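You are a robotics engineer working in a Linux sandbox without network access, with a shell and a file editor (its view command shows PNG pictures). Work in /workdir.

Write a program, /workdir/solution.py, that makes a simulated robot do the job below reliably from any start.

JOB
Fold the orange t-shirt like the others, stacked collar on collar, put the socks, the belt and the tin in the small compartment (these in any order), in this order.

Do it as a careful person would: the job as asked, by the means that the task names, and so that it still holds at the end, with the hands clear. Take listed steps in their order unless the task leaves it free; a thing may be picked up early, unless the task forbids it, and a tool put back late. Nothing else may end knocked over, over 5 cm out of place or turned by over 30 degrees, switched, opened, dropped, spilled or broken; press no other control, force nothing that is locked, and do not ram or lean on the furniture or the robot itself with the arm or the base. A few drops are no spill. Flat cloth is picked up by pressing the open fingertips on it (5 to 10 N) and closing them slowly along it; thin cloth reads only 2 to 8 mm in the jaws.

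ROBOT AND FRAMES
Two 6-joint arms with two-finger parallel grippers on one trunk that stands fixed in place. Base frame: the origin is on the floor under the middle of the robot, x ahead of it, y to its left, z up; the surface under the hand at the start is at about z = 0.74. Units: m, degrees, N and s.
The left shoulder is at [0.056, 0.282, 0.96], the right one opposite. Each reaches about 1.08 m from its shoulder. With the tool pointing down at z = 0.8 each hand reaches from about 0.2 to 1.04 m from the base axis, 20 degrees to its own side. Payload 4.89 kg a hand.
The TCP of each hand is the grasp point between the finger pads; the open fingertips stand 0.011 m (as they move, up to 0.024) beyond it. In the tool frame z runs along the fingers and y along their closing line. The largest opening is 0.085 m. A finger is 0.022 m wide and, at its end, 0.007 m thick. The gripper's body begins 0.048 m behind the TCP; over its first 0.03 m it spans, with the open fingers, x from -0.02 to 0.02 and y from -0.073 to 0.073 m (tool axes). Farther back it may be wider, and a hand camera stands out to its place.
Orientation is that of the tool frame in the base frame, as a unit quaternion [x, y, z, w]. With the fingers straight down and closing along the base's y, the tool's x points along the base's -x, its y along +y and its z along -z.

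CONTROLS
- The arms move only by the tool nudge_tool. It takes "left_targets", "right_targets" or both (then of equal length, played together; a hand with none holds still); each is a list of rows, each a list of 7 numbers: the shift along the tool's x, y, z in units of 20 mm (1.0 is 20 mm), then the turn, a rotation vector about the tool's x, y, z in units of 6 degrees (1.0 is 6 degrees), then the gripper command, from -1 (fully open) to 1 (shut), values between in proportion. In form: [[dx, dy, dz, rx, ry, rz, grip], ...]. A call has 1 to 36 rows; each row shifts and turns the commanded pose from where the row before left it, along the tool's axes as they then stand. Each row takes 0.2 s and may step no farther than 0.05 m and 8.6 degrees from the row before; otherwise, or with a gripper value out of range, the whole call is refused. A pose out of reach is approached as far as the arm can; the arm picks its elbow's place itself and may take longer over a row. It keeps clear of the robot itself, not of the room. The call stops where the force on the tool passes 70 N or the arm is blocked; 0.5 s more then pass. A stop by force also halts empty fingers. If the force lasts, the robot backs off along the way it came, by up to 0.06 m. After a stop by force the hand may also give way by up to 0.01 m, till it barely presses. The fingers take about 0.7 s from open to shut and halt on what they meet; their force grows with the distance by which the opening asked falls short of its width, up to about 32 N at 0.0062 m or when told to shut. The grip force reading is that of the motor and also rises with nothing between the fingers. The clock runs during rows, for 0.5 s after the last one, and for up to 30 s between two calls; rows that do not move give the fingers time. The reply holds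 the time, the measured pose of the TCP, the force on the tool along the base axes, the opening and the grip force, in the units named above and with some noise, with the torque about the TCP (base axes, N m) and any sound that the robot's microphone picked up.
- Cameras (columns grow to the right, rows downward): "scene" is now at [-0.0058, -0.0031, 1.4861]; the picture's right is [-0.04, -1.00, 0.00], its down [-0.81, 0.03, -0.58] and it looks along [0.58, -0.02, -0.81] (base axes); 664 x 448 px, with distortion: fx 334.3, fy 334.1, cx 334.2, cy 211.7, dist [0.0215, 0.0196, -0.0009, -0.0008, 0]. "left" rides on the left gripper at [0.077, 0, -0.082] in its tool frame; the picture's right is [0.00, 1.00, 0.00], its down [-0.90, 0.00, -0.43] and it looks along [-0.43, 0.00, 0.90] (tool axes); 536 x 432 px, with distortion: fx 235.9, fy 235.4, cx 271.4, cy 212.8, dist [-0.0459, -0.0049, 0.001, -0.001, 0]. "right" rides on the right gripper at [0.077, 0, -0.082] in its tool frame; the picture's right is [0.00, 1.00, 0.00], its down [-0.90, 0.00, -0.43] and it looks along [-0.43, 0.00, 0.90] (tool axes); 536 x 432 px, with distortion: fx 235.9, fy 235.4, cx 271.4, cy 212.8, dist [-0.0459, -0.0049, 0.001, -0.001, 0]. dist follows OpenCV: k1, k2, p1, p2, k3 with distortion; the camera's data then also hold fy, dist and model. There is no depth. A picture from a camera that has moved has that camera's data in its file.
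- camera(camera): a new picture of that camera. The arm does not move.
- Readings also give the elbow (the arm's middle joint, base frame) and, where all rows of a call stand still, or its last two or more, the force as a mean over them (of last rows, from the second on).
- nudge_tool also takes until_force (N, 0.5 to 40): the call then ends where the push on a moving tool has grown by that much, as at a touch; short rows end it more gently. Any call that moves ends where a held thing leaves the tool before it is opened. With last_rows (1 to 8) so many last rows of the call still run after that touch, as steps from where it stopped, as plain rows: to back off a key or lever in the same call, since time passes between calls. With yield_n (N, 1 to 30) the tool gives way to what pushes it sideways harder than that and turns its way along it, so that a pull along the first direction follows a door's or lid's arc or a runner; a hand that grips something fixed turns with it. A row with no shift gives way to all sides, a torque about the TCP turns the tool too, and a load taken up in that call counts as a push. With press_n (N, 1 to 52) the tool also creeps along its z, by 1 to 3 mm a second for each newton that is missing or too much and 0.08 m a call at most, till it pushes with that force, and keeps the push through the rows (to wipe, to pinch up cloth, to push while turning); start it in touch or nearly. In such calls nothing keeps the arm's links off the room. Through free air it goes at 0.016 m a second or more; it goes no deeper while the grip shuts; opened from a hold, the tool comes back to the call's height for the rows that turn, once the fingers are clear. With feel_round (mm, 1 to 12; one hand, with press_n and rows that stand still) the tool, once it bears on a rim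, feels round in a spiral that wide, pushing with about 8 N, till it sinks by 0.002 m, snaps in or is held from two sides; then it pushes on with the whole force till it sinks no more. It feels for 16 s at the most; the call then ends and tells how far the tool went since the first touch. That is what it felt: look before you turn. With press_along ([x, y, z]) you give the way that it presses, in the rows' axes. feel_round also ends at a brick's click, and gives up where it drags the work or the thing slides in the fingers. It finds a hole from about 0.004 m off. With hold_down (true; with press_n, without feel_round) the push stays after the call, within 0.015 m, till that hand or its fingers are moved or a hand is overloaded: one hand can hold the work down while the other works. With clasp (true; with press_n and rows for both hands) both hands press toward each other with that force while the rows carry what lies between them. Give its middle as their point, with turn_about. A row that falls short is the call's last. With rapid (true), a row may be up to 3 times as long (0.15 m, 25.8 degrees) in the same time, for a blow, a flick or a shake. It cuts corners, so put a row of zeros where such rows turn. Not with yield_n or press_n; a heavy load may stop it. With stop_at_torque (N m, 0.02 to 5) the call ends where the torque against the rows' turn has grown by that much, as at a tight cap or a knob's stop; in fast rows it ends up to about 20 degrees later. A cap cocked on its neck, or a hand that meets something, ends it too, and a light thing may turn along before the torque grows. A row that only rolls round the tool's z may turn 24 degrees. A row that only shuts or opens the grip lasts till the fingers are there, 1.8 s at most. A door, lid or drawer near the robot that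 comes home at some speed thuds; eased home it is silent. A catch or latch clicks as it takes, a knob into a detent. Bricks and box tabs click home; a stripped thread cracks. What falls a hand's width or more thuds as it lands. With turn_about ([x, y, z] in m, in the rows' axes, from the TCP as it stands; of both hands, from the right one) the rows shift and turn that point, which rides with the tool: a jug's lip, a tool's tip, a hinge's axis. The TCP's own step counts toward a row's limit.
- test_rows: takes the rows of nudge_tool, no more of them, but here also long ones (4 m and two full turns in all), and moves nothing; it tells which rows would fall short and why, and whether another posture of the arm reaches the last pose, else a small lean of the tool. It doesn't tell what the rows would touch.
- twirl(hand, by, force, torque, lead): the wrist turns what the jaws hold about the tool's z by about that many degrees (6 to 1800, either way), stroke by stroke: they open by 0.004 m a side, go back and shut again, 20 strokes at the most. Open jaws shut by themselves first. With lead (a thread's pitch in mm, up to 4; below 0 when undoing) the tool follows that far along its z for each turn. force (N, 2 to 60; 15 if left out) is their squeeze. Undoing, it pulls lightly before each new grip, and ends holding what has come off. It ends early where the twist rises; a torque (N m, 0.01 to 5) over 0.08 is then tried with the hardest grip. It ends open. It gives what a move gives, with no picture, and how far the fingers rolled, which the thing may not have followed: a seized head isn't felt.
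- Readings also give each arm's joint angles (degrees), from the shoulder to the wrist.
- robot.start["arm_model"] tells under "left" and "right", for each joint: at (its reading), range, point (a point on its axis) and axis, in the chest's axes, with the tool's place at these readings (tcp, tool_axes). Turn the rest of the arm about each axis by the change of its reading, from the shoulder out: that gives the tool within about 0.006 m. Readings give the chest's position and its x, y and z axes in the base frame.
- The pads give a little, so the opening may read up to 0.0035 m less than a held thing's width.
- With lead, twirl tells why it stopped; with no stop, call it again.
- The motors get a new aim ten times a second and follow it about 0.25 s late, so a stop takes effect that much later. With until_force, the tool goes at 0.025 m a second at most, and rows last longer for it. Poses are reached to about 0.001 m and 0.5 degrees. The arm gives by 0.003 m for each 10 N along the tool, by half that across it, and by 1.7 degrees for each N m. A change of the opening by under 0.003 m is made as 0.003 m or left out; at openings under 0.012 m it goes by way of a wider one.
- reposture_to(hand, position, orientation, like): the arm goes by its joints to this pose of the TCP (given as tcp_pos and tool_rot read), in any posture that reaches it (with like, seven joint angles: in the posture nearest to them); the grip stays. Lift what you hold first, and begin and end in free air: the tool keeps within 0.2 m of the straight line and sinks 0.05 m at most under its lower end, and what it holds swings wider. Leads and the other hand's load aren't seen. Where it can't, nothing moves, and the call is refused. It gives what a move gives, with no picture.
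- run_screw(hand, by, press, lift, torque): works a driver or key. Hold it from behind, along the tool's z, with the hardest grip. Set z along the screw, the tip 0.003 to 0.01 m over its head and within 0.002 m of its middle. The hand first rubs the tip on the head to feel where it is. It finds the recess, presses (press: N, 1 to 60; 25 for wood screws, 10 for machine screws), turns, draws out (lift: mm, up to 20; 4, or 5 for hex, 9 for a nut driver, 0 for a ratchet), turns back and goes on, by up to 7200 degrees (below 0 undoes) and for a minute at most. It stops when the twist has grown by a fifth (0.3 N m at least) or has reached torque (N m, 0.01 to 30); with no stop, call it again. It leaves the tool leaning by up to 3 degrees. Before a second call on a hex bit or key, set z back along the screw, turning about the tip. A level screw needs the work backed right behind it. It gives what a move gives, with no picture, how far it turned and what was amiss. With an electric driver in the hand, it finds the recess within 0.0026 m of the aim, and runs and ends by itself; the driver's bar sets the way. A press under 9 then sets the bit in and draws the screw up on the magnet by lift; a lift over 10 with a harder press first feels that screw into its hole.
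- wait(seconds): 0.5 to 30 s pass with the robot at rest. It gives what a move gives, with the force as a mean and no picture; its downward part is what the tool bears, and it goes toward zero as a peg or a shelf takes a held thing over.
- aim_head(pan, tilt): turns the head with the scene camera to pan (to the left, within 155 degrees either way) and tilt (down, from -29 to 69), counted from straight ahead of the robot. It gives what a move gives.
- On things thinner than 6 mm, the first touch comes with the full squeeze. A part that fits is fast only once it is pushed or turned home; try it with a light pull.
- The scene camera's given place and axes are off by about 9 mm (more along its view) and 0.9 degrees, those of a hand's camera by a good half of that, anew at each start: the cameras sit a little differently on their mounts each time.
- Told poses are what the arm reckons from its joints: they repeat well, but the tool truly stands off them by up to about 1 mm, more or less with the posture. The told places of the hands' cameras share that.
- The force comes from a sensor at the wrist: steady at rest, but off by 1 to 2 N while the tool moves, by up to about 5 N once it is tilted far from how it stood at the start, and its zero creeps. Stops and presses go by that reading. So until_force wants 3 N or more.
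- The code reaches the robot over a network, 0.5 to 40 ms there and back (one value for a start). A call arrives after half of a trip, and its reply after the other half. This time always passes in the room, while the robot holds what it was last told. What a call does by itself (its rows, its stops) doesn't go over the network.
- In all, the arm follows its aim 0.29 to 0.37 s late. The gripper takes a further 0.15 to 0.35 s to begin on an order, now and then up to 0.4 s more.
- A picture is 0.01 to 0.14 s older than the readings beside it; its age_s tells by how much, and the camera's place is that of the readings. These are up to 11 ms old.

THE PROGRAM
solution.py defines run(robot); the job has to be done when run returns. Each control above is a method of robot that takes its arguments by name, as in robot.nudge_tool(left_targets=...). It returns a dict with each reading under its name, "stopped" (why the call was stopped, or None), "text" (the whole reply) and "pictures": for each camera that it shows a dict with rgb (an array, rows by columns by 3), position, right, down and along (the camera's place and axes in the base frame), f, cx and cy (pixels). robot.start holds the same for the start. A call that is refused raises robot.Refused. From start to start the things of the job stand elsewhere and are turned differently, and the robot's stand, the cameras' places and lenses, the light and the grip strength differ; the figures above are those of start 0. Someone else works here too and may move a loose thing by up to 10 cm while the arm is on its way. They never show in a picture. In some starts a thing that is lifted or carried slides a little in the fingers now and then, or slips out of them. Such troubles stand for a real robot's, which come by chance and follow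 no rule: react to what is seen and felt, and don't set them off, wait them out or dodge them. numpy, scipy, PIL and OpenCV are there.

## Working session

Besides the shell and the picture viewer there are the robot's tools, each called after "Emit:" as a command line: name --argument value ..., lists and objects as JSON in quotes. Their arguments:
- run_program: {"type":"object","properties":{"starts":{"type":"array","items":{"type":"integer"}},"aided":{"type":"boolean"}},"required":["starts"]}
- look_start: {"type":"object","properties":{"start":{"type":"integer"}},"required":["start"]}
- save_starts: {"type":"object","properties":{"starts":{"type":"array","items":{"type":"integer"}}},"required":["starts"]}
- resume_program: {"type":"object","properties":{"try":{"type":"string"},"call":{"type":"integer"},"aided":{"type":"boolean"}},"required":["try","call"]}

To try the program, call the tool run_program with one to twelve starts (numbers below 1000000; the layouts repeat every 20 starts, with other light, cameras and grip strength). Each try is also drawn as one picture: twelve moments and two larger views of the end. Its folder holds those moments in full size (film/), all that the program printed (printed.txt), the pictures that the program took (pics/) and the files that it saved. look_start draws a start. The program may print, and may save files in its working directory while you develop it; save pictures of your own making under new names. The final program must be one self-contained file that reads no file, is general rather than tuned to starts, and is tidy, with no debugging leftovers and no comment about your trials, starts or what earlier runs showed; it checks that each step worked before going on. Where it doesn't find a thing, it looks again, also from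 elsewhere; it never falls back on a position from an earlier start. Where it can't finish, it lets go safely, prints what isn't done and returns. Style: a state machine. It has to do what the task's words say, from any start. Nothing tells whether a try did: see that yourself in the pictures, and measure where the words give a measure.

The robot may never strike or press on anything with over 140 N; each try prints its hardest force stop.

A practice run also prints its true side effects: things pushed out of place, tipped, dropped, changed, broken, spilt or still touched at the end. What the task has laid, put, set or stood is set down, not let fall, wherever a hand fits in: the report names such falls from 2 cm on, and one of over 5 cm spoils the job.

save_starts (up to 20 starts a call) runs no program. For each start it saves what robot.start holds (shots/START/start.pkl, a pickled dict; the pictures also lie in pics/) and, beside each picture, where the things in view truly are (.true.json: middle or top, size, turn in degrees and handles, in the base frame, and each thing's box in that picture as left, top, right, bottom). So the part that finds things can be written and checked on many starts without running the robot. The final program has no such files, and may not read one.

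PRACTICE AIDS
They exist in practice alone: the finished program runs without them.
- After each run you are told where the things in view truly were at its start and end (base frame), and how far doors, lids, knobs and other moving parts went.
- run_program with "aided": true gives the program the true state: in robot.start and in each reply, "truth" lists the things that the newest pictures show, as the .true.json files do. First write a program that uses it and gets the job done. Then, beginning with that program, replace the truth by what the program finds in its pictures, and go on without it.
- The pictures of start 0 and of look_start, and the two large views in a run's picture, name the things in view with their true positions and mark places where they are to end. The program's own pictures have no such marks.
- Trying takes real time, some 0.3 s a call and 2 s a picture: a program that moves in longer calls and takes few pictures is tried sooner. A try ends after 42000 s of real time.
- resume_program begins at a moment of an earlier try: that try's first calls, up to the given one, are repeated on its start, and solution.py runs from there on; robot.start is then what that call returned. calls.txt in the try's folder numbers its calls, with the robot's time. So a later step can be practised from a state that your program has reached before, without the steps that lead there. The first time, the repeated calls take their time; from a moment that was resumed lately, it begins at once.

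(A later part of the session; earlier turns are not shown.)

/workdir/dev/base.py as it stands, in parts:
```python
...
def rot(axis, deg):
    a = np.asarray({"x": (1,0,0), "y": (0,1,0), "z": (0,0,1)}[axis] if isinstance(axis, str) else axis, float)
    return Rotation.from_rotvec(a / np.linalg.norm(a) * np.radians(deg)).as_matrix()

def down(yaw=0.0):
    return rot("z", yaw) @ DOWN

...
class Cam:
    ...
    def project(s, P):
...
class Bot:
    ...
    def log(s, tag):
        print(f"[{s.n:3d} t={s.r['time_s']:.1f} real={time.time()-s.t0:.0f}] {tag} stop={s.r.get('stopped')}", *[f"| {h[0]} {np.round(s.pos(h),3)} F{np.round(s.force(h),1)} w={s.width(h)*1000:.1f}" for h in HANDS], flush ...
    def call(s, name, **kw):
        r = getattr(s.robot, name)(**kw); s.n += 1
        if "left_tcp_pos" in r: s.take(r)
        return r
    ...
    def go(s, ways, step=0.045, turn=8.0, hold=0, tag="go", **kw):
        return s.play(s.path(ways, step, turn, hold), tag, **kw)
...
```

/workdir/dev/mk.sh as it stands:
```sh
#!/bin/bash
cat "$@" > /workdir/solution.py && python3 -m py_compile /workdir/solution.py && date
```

View /tmp/a.png

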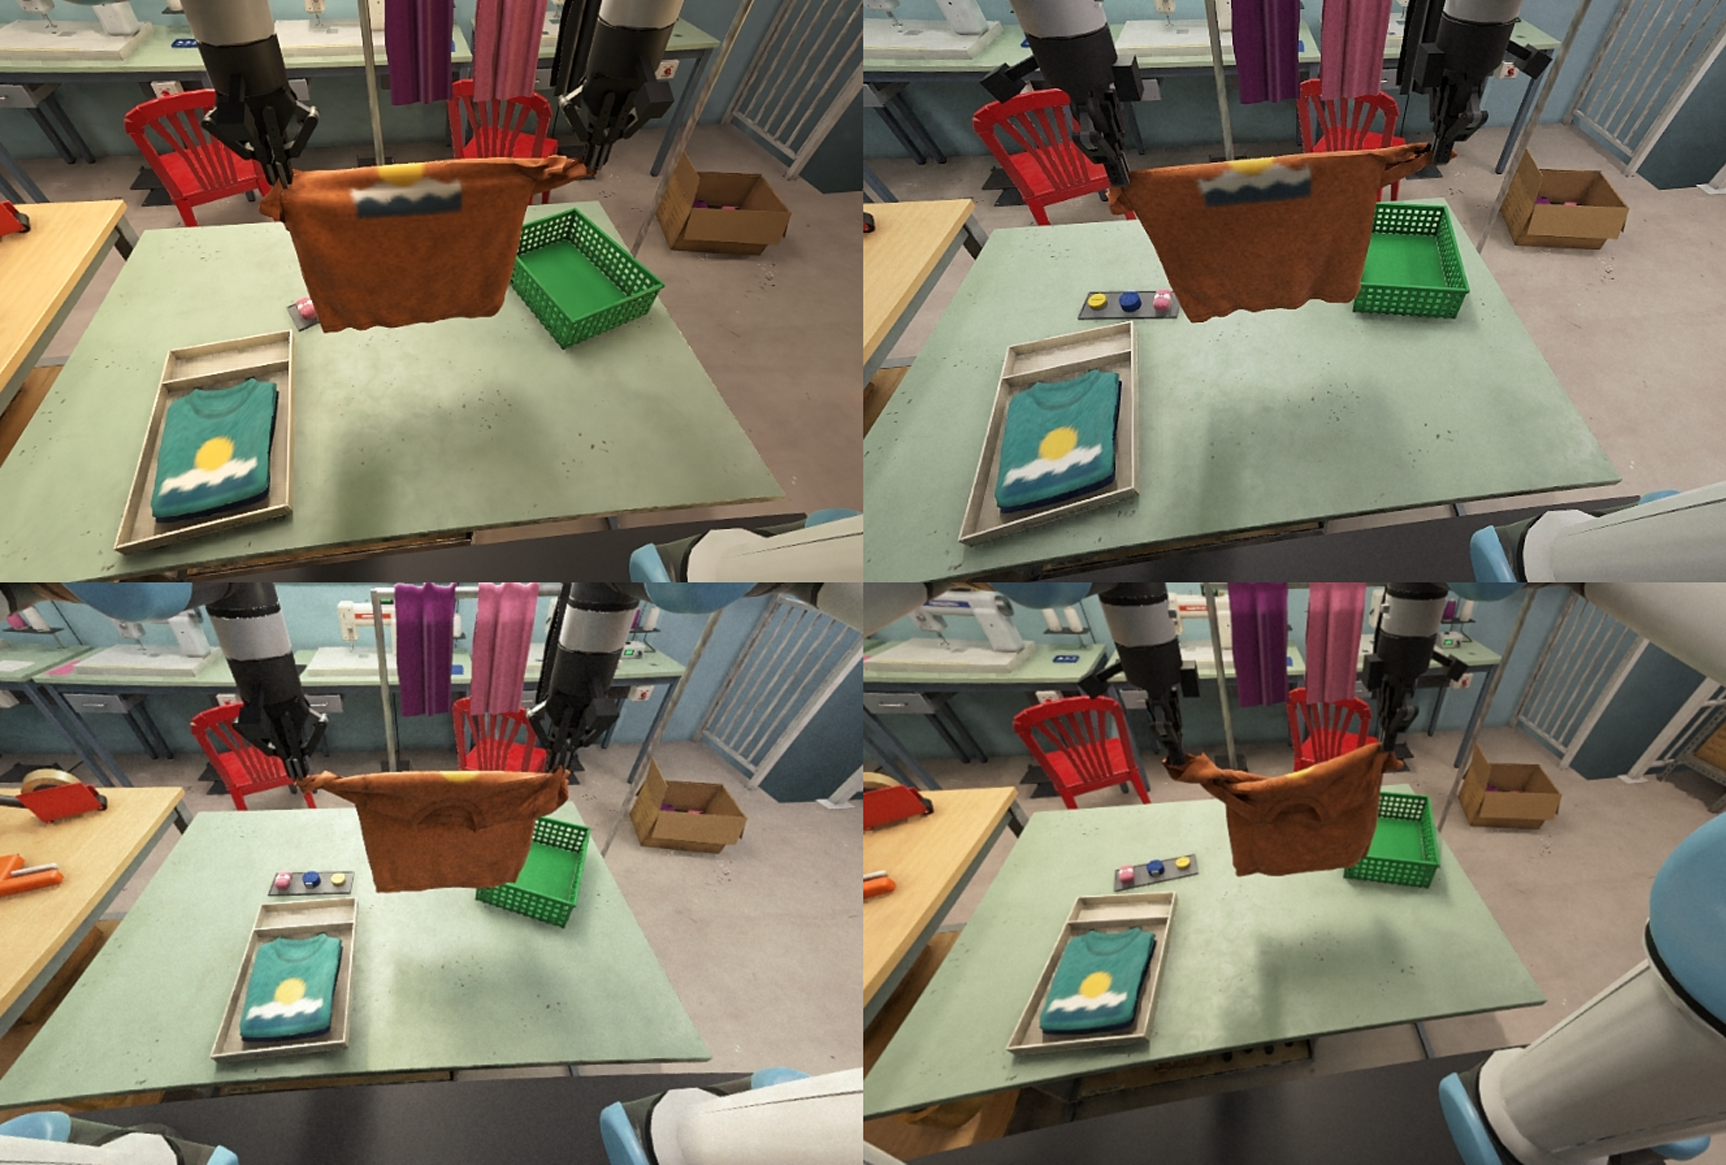

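View /tmp/b.png

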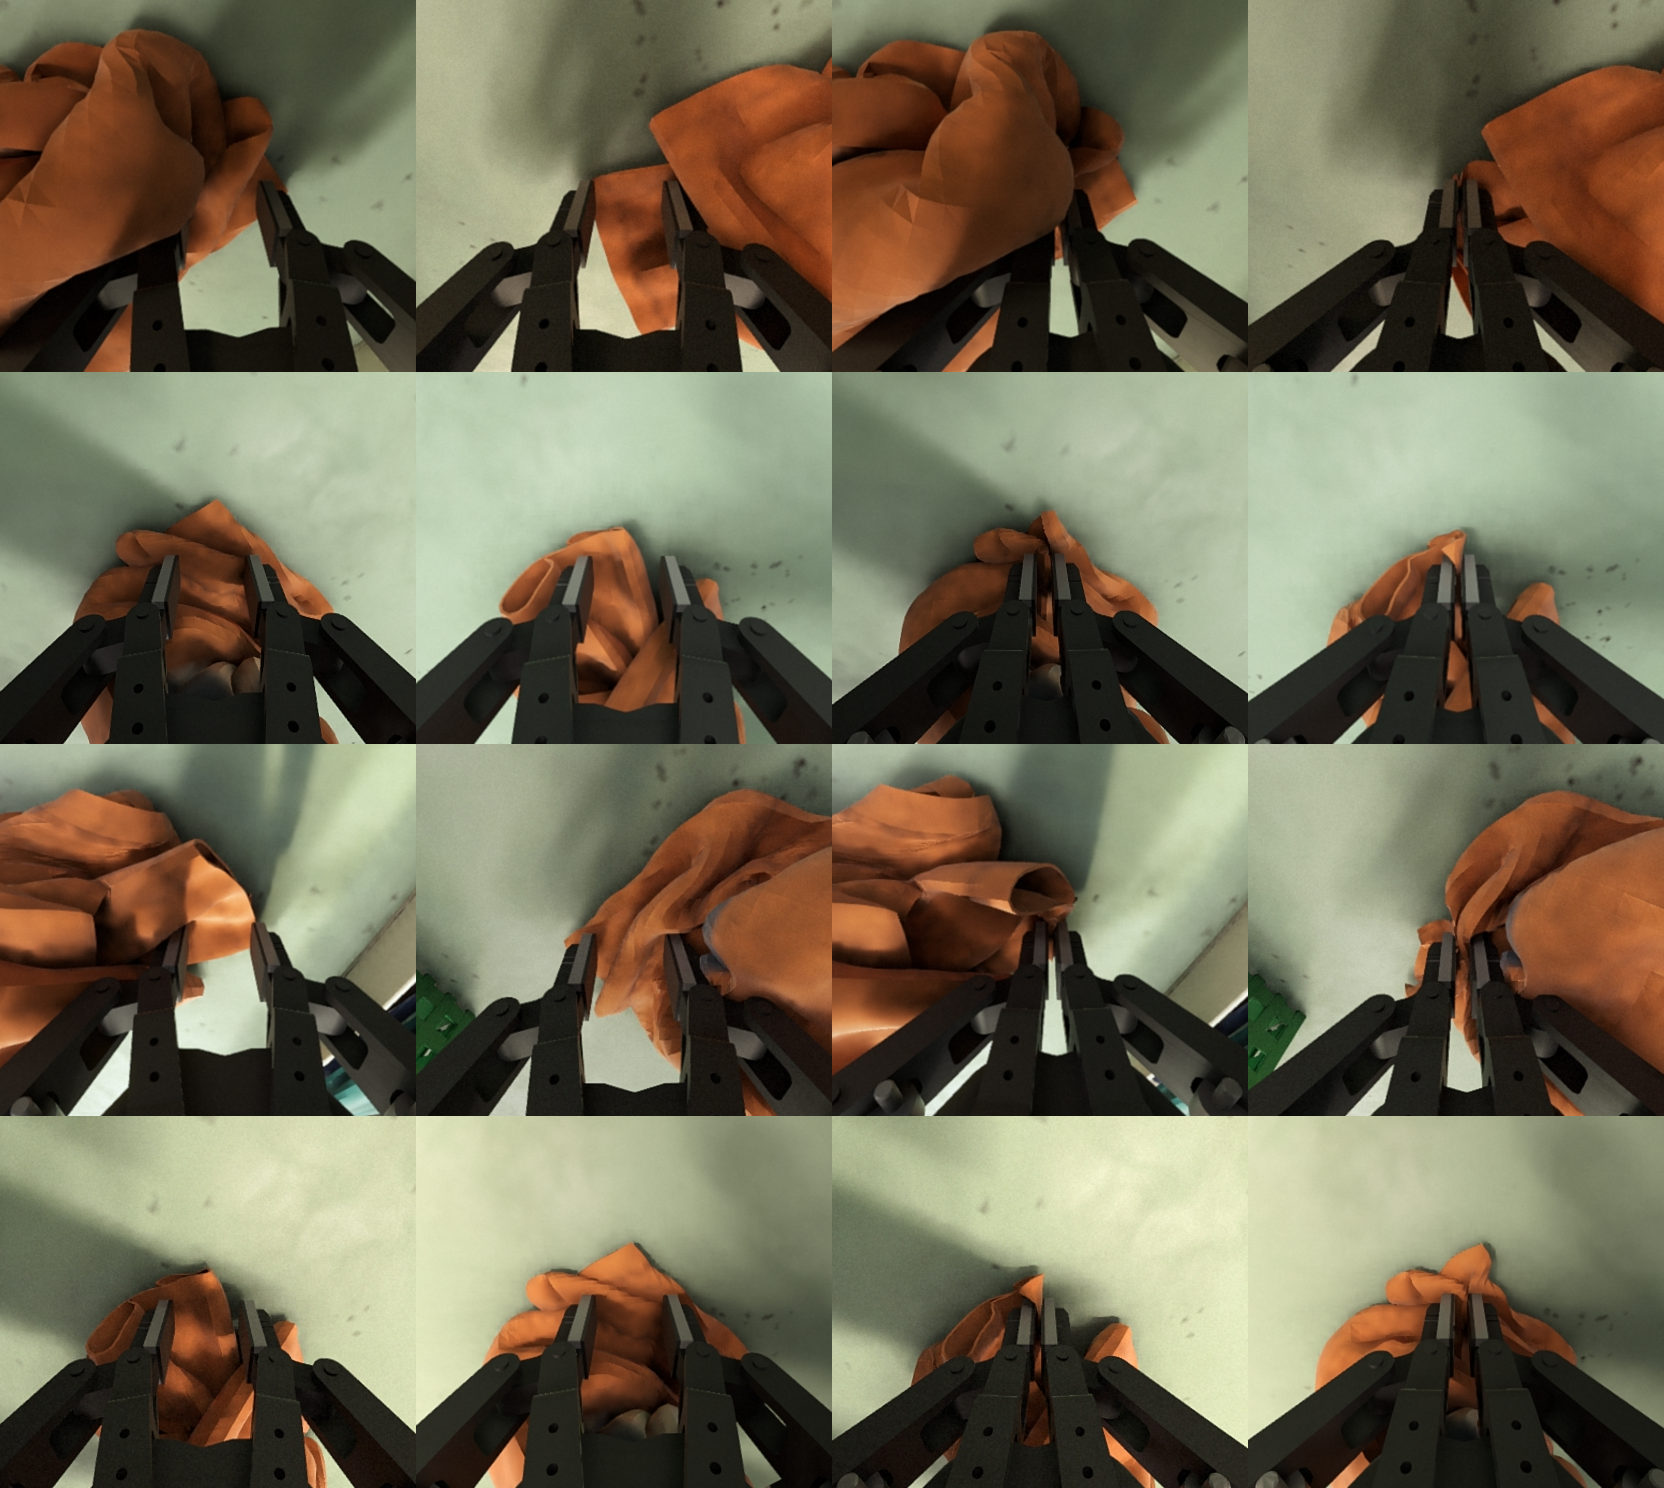

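```bash
cd /workdir/dev && cat > util.py <<'EOF'
import json,glob,cv2,numpy as np,pickle,os,sys
from base import *
def load(png):
    d=json.load(open(png[:-4]+'.json')); d['rgb']=cv2.imread(png)[:,:,::-1].copy(); return Cam(d)
def ortho(cam,x0=0.1,x1=1.25,y0=-0.85,y1=0.85,res=0.004,z=0.74):
    xs=np.arange(x1,x0,-res); ys=np.arange(y1,y0,-res)
    X,Y=np.meshgrid(xs,ys,indexing='ij')
    uv=cam.project(np.stack([X,Y,np.full_like(X,z)],-1)).astype(np.float32)
    return cv2.remap(cam.rgb,uv[...,0],uv[...,1],cv2.INTER_CUBIC)
def grid(im,x0,x1,y0,y1,res,step=0.1):
    im=im.copy()
    for x in np.arange(np.ceil(x0/step)*step,x1,step):
        r=int(round((x1-x)/res)); im[r:r+1,::3]=(255,255,255); cv2.putText(im,f'{x:.2f}',(0,r-1),0,0.35,(255,255,0),1)
    for y in np.arange(np.ceil(y0/step)*step,y1,step):
        c=int(round((y1-y)/res)); im[::3,c:c+1]=(255,255,255); cv2.putText(im,f'{y:.2f}',(c+1,10),0,0.35,(255,255,0),1)
    return im
def sheet(ims,cols,path,scale=1.0):
    h=max(i.shape[0] for i in ims); w=max(i.shape[1] for i in ims)
    rows=(len(ims)+cols-1)//cols; out=np.zeros((rows*h,cols*w,3),np.uint8)
    for k,i in enumerate(ims):
        if i.ndim==2: i=np.dstack([i]*3)
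        out[k//cols*h:k//cols*h+i.shape[0],k%cols*w:k%cols*w+i.shape[1]]=i
    if scale!=1: out=cv2.resize(out,None,fx=scale,fy=scale,interpolation=cv2.INTER_AREA if scale<1 else cv2.INTER_CUBIC)
    cv2.imwrite(path,out[:,:,::-1])
def label(im,t):
    im=np.ascontiguousarray(im); cv2.putText(im,str(t),(4,im.shape[0]-6),0,0.55,(0,0,0),3); cv2.putText(im,str(t),(4,im.shape[0]-6),0,0.55,(255,255,0),1); return im
EOF
python3 -c "
from util import *
ims=[]
for i in range(20):
    c=load(f'../shots/{i}/pics/000_scene.png')
    ims.append(label(grid(ortho(c),0.1,1.25,-0.85,0.85,0.004,0.2),i))
sheet(ims,4,'/tmp/a.png')
# shirt as it hangs, rectified on the plane between the hands
ims=[]
for s,f,x in ((0,'013',0.49),(3,'014',0.49),(9,'013',0.485)):
    c=load(f'../runs/003_start{s}/pics/{f}_scene.png')
    Z,Y=np.meshgrid(np.arange(1.3,0.85,-0.001),np.arange(0.25,-0.35,-0.001),indexing='ij')
    uv=c.project(np.stack([np.full_like(Z,x),Y,Z],-1)).astype(np.float32)
    ims.append(grid(cv2.remap(c.rgb,uv[...,0],uv[...,1],cv2.INTER_CUBIC),0.85,1.3,-0.35,0.25,0.001,0.05))
sheet(ims,3,'/tmp/b.png')
"
```

```text
(no output)
```

View /tmp/a.png

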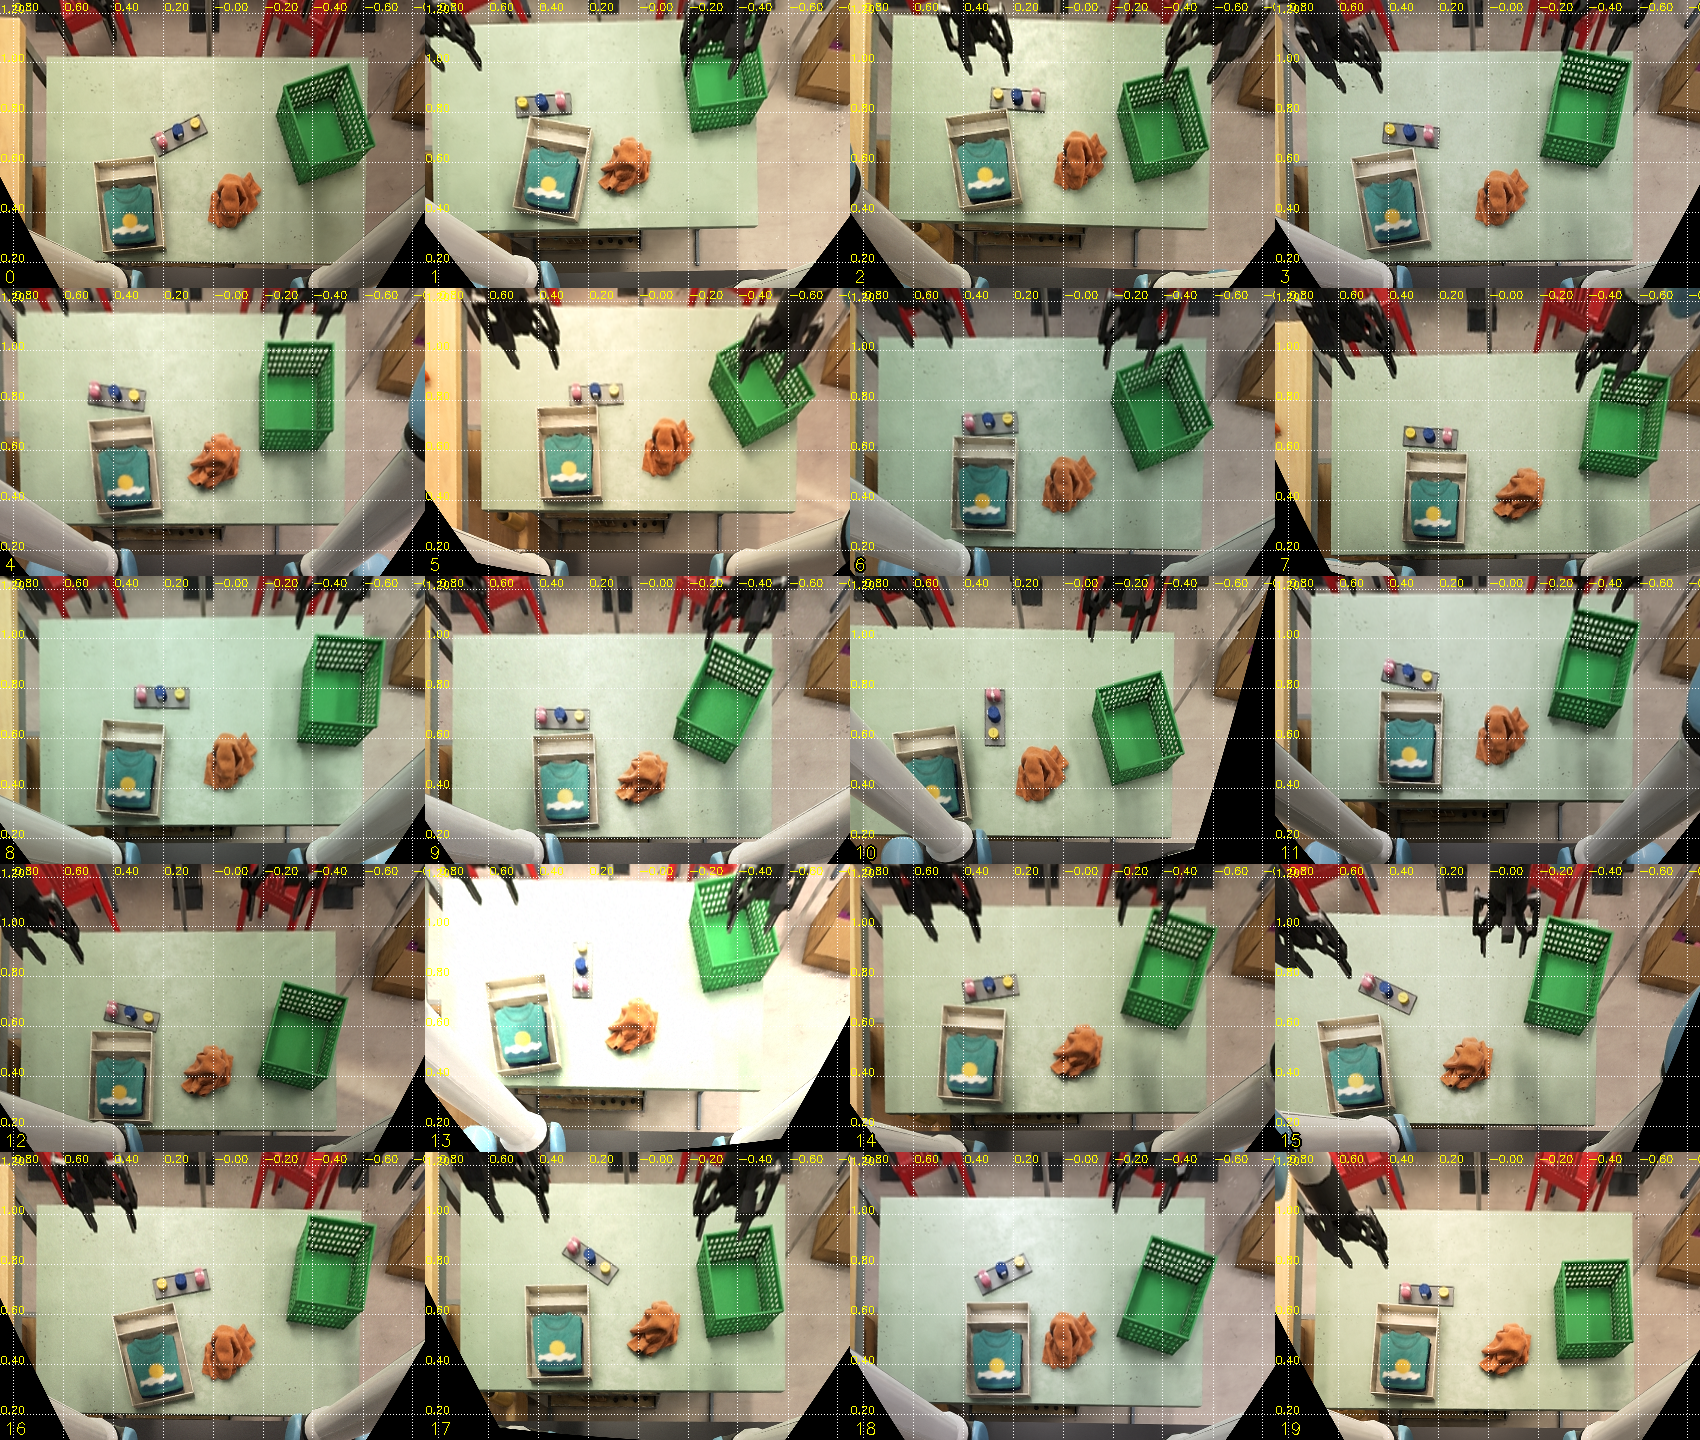

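View /tmp/b.png

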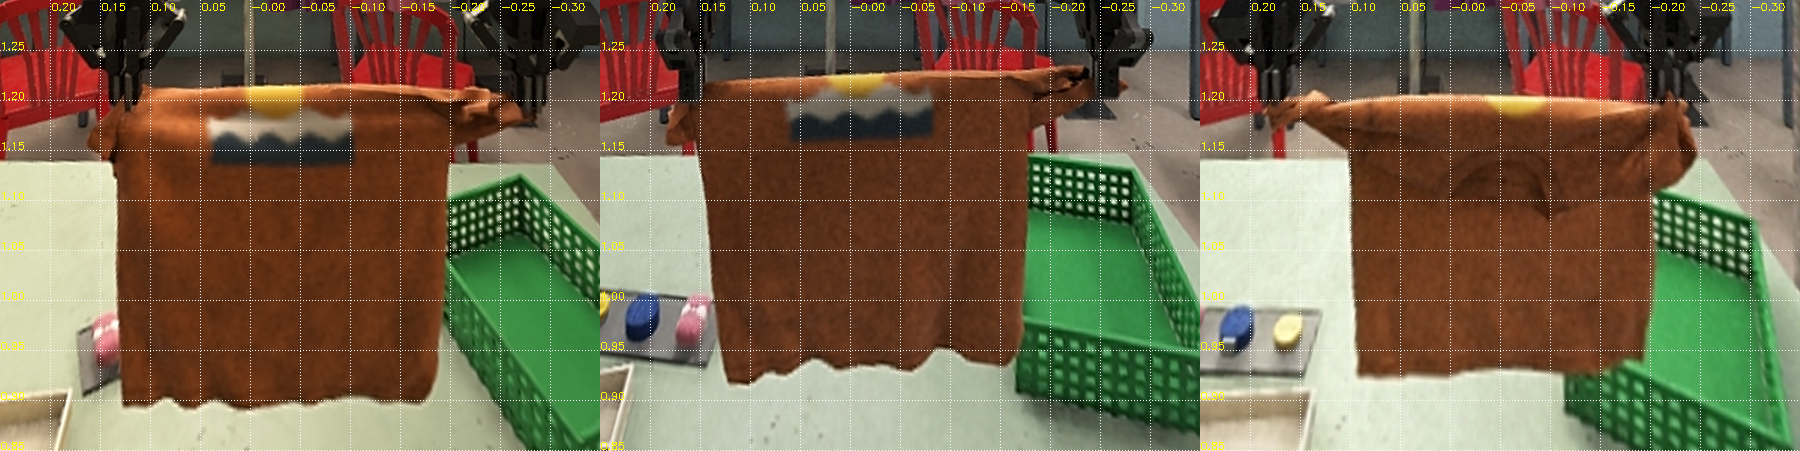

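```bash
cd /workdir/dev && cat > lay.py <<'EOF'
from util import *
def things(i):
    T={}
    for c in ('scene','left','right'):
        for t in json.load(open(f'/workdir/shots/{i}/pics/000_{c}.true.json'))['things']:
            if t['name']=='folded t-shirt' and t['centre'][2]<0.77: continue
            T[t['name']]=t
    return T
def rect(t):
    a=np.radians(t['yaw']); u=np.array([np.cos(a),np.sin(a)]); v=np.array([-u[1],u[0]]); c=np.array(t['centre'][:2]); s=t['size']
    return np.array([c+i*u*s[0]/2+j*v*s[1]/2 for i,j in((1,1),(1,-1),(-1,-1),(-1,1))])
RES=0.005
def px(P): return np.stack([(0.85-P[...,1])/RES,(1.25-P[...,0])/RES],-1)
def free(i):
    T=things(i); c=np.array(T['orange t-shirt']['centre'][:2])
    o=np.round((c-[0.43,-0.04])/0.05)*0.05
    m=np.zeros((230,340),np.uint8)
    cv2.fillPoly(m,[np.int32(px(np.array([[0.2,-0.53],[1.0,-0.53],[1.0,0.73],[0.2,0.73]])+o))],1)
    for n in('gift box','pressing basket','extras tray'):
        if n in T: cv2.fillPoly(m,[np.int32(px(rect(T[n])))],0)
        else: print('missing',i,n)
    return m,T
def sdf(m): return (cv2.distanceTransform(m,cv2.DIST_L2,5)-cv2.distanceTransform(1-m,cv2.DIST_L2,5))*RES
def dense(P,step=0.02):
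    return np.vstack([np.linspace(a,b,int(np.linalg.norm(b-a)/step)+1,endpoint=False) for a,b in zip(P,np.roll(P,-1,0))])
def best(D,P,yaws):
    P=dense(P); out=[]
    X,Y=np.meshgrid(np.arange(0.2,0.8,0.01),np.arange(-0.4,0.3,0.01)); C=np.stack([X.ravel(),Y.ravel()],1)
    for a in yaws:
        Q=P@rot('z',a)[:2,:2].T; q=np.int32(np.round(px(C[:,None]+Q)))
        s=D[np.clip(q[...,1],0,229),np.clip(q[...,0],0,339)].min(1); k=s.argmax(); out.append((s[k],a,C[k]))
    return max(out,key=lambda o:o[0])
if __name__=='__main__':
    h=np.array([[0,0.06],[0.03,0.155],[0.07,0.24],[0.15,0.205],[0.14,0.155],[0.41,0.155]]); P=np.vstack([h,h[::-1]*[1,-1]])-[0.2,0]
    ims=[]
    for i in range(20):
        m,T=free(i); D=sdf(m); im=np.dstack([m*120]*3).copy(); txt=''
        for yaws,col in((range(-45,46,5),(255,128,0)),(range(135,226,5),(0,200,255))):
            s,a,c=best(D,P,yaws); txt+=f' {s*100:.1f}@{a}'
            cv2.polylines(im,[np.int32(px(P@rot('z',a)[:2,:2].T+c))],True,col,1)
        ims.append(label(im,f'{i}:{txt}'))
    sheet(ims,5,'/tmp/a.png')
EOF
python3 lay.py
```

```text
missing 1 pressing basket
missing 17 extras tray
```

View /tmp/a.png

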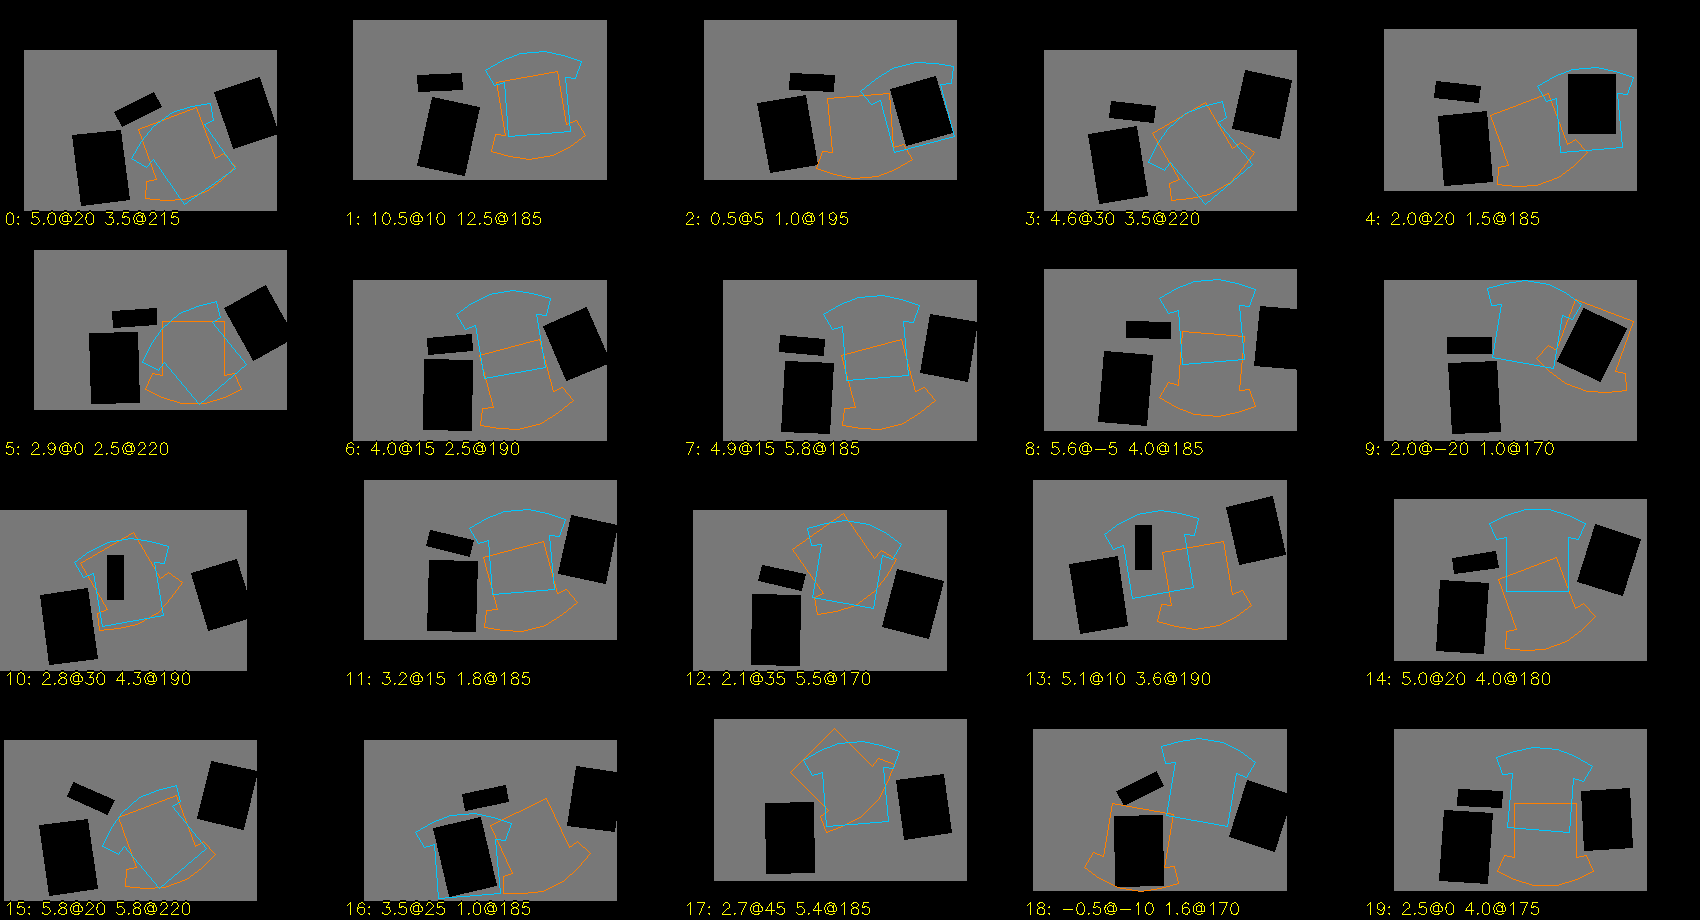

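```bash
cd /workdir/dev && cat > e3.py <<'EOF'

def run(robot):
    import os
    print(os.getcwd(), time.strftime("%H:%M:%S"))
    b = Bot(robot)
    def test(tag, L, R):
        try:
            r = robot.test_rows(left_targets=b.rows("left", [(np.array(p), Q, 0.0) for p, Q in L]), right_targets=b.rows("right", [(np.array(p), Q, 0.0) for p, Q in R]))
            print(tag, {k: v for k, v in r.items() if k not in ("truth", "pictures")})
        except robot.Refused as e:
            print(tag, "refused", e)
    test("pair x", [([0.35, 0.2, 1.0], down(-45)), ([0.33, -0.05, 1.0], down(0))], [([0.7, -0.1, 1.0], down(0)), ([0.7, -0.05, 1.0], down(0))])
    test("high near", [([0.22, 0.08, 1.18], down(-90))], [([0.22, -0.2, 1.18], down(90))])
    test("far right", [([0.62, 0.55, 1.0], down(-90))], [([0.65, 0.38, 1.0], down(90))])
    test("close", [([0.5, 0.06, 0.9], down(-90))], [([0.5, -0.06, 0.9], down(90))])
    test("crossed", [([0.63, 0.2, 0.9], down(0)), ([0.63, -0.1, 0.9], down(0))], [([0.37, -0.2, 0.9], down(0)), ([0.37, 0.05, 0.9], down(0))])
    b.go({"right": [([0.6, -0.2, 1.1], down(0))]}); b.call("wait", seconds=2); b.log("w")
    print(time.strftime("%H:%M:%S"))
EOF
./mk.sh base.py e3.py
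```

```text
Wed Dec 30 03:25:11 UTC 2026
```

Emit:
resume_program --try "002_start0" --call 1 --aided true

```text
start 0: the program ran to its end; ended at 7 s after 7 calls; force stops 0; side effects: none; picture: runs/004_start0/film.png
truly, at the start (base frame, m): orange t-shirt middle [0.434, -0.057, 0.774], its own corners (two of the hem, then the upper outer ends) [[0.354, -0.064, 0.742], [0.426, -0.053, 0.741], [0.483, -0.154, 0.741], [0.379, 0.019, 0.741]], the middle of its top edge [0.521, -0.08, 0.748], 19% lying open; socks middle [0.668, 0.226, 0.759], turned -63.0 degrees; small compartment top [0.546, 0.36, 0.744], turned -83.0 degrees; belt middle [0.702, 0.16, 0.756], turned -63.0 degrees; tin middle [0.735, 0.094, 0.754], turned -63.0 degrees; pressing basket middle [0.685, -0.382, 0.79], turned 19.0 degrees; folded t-shirt middle [0.374, 0.34, 0.775], turned -83.0 degrees; gift box middle [0.411, 0.345, 0.758], turned -83.0 degrees; extras tray middle [0.702, 0.16, 0.744], turned -63.0 degrees; folded t-shirt middle [0.377, 0.345, 0.754], turned -84.0 degrees
truly, at the end (base frame, m): orange t-shirt middle [0.434, -0.057, 0.774], its own corners (two of the hem, then the upper outer ends) [[0.354, -0.064, 0.742], [0.426, -0.053, 0.741], [0.483, -0.154, 0.741], [0.379, 0.019, 0.741]], the middle of its top edge [0.521, -0.08, 0.748], 19% lying open; socks middle [0.668, 0.226, 0.759], turned -63.0 degrees; small compartment top [0.546, 0.36, 0.744], turned -83.0 degrees; belt middle [0.702, 0.16, 0.756], turned -63.0 degrees; tin middle [0.735, 0.094, 0.754], turned -63.0 degrees; folded t-shirt middle [0.374, 0.34, 0.775], turned -83.0 degrees; folded t-shirt middle [0.377, 0.345, 0.754], turned -84.0 degrees; gift box middle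 [0.411, 0.345, 0.758], turned -83.0 degrees; pressing basket middle [0.685, -0.382, 0.79], turned 19.0 degrees; extras tray middle [0.702, 0.16, 0.744], turned -63.0 degrees
/workdir/runs/004_start0 03:26:32
pair x {'stopped': None, 'text': 'every row is in reach', 'every row is in reach': ''}
high near {'stopped': None, 'text': 'every row is in reach', 'every row is in reach': ''}
far right {'stopped': None, 'text': 'right hand would fall short: row 1 (row 1: joint 3 at its end (1 is at the shoulder); short by 0.114 m and 20.0 degrees; no clear posture reaches the last pose from here)', 'right hand would fall short': 'row 1 (row 1: joint 3 at its end (1 is at the shoulder); short by 0.114 m and 20.0 degrees; no clear posture reaches the last pose from here)'}
close {'stopped': None, 'text': 'every row is in reach', 'every row is in reach': ''}
crossed {'stopped': None, 'text': 'every row is in reach', 'every row is in reach': ''}
[  1 t=4.5 real=10] go stop=None | l [0.36 0.35 0.92] F[ 0.2 -0.4  0.4] w=85.1 | r [ 0.601 -0.2    1.099] F[ 0.3  0.  -0.5] w=85.1
[  2 t=7.0 real=18] w stop=None | l [0.359 0.35  0.92 ] F[-0.3  0.2  0.8] w=85.1 | r [ 0.6   -0.2    1.099] F[ 0.2  0.2 -1. ] w=85.1
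03:26:50
```

Emit:
resume_program --try "002_start0" --call 2 --aided true

```text
start 0: the program ran to its end; ended at 7 s after 7 calls; force stops 0; side effects: none; picture: runs/005_start0/film.png
truly, at the start (base frame, m): orange t-shirt middle [0.434, -0.057, 0.774], its own corners (two of the hem, then the upper outer ends) [[0.354, -0.064, 0.742], [0.426, -0.053, 0.741], [0.483, -0.154, 0.741], [0.379, 0.019, 0.741]], the middle of its top edge [0.521, -0.08, 0.748], 19% lying open; socks middle [0.668, 0.226, 0.759], turned -63.0 degrees; small compartment top [0.546, 0.36, 0.744], turned -83.0 degrees; belt middle [0.702, 0.16, 0.756], turned -63.0 degrees; tin middle [0.735, 0.094, 0.754], turned -63.0 degrees; pressing basket middle [0.685, -0.382, 0.79], turned 19.0 degrees; folded t-shirt middle [0.374, 0.34, 0.775], turned -83.0 degrees; gift box middle [0.411, 0.345, 0.758], turned -83.0 degrees; extras tray middle [0.702, 0.16, 0.744], turned -63.0 degrees; folded t-shirt middle [0.377, 0.345, 0.754], turned -84.0 degrees
truly, at the end (base frame, m): orange t-shirt middle [0.434, -0.057, 0.774], its own corners (two of the hem, then the upper outer ends) [[0.354, -0.064, 0.742], [0.426, -0.053, 0.741], [0.483, -0.154, 0.741], [0.379, 0.019, 0.741]], the middle of its top edge [0.521, -0.08, 0.748], 19% lying open; socks middle [0.668, 0.226, 0.759], turned -63.0 degrees; small compartment top [0.546, 0.36, 0.744], turned -83.0 degrees; belt middle [0.702, 0.16, 0.756], turned -63.0 degrees; tin middle [0.735, 0.094, 0.754], turned -63.0 degrees; folded t-shirt middle [0.374, 0.34, 0.775], turned -83.0 degrees; folded t-shirt middle [0.377, 0.345, 0.754], turned -84.0 degrees; gift box middle [0.411, 0.345, 0.758], turned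 -83.0 degrees; pressing basket middle [0.685, -0.382, 0.79], turned 19.0 degrees; extras tray middle [0.702, 0.16, 0.744], turned -63.0 degrees
/workdir/runs/005_start0 03:28:07
pair x {'stopped': None, 'text': 'every row is in reach', 'every row is in reach': ''}
high near {'stopped': None, 'text': 'every row is in reach', 'every row is in reach': ''}
far right {'stopped': None, 'text': 'right hand would fall short: row 1 (row 1: joint 3 at its end (1 is at the shoulder); short by 0.113 m and 20.0 degrees; no clear posture reaches the last pose from here)', 'right hand would fall short': 'row 1 (row 1: joint 3 at its end (1 is at the shoulder); short by 0.113 m and 20.0 degrees; no clear posture reaches the last pose from here)'}
close {'stopped': None, 'text': 'every row is in reach', 'every row is in reach': ''}
crossed {'stopped': None, 'text': 'every row is in reach', 'every row is in reach': ''}
[  1 t=4.4 real=5] go stop=None | l [0.359 0.35  0.92 ] F[0.1 0.2 0.8] w=85.1 | r [ 0.601 -0.2    1.1  ] F[ 0.1 -0.3 -0.8] w=85.1
[  2 t=6.9 real=9] w stop=None | l [0.359 0.35  0.92 ] F[-0.2 -0.1  0.9] w=85.1 | r [ 0.601 -0.2    1.099] F[ 0.2 -0.1 -0.8] w=85.1
03:28:16
```

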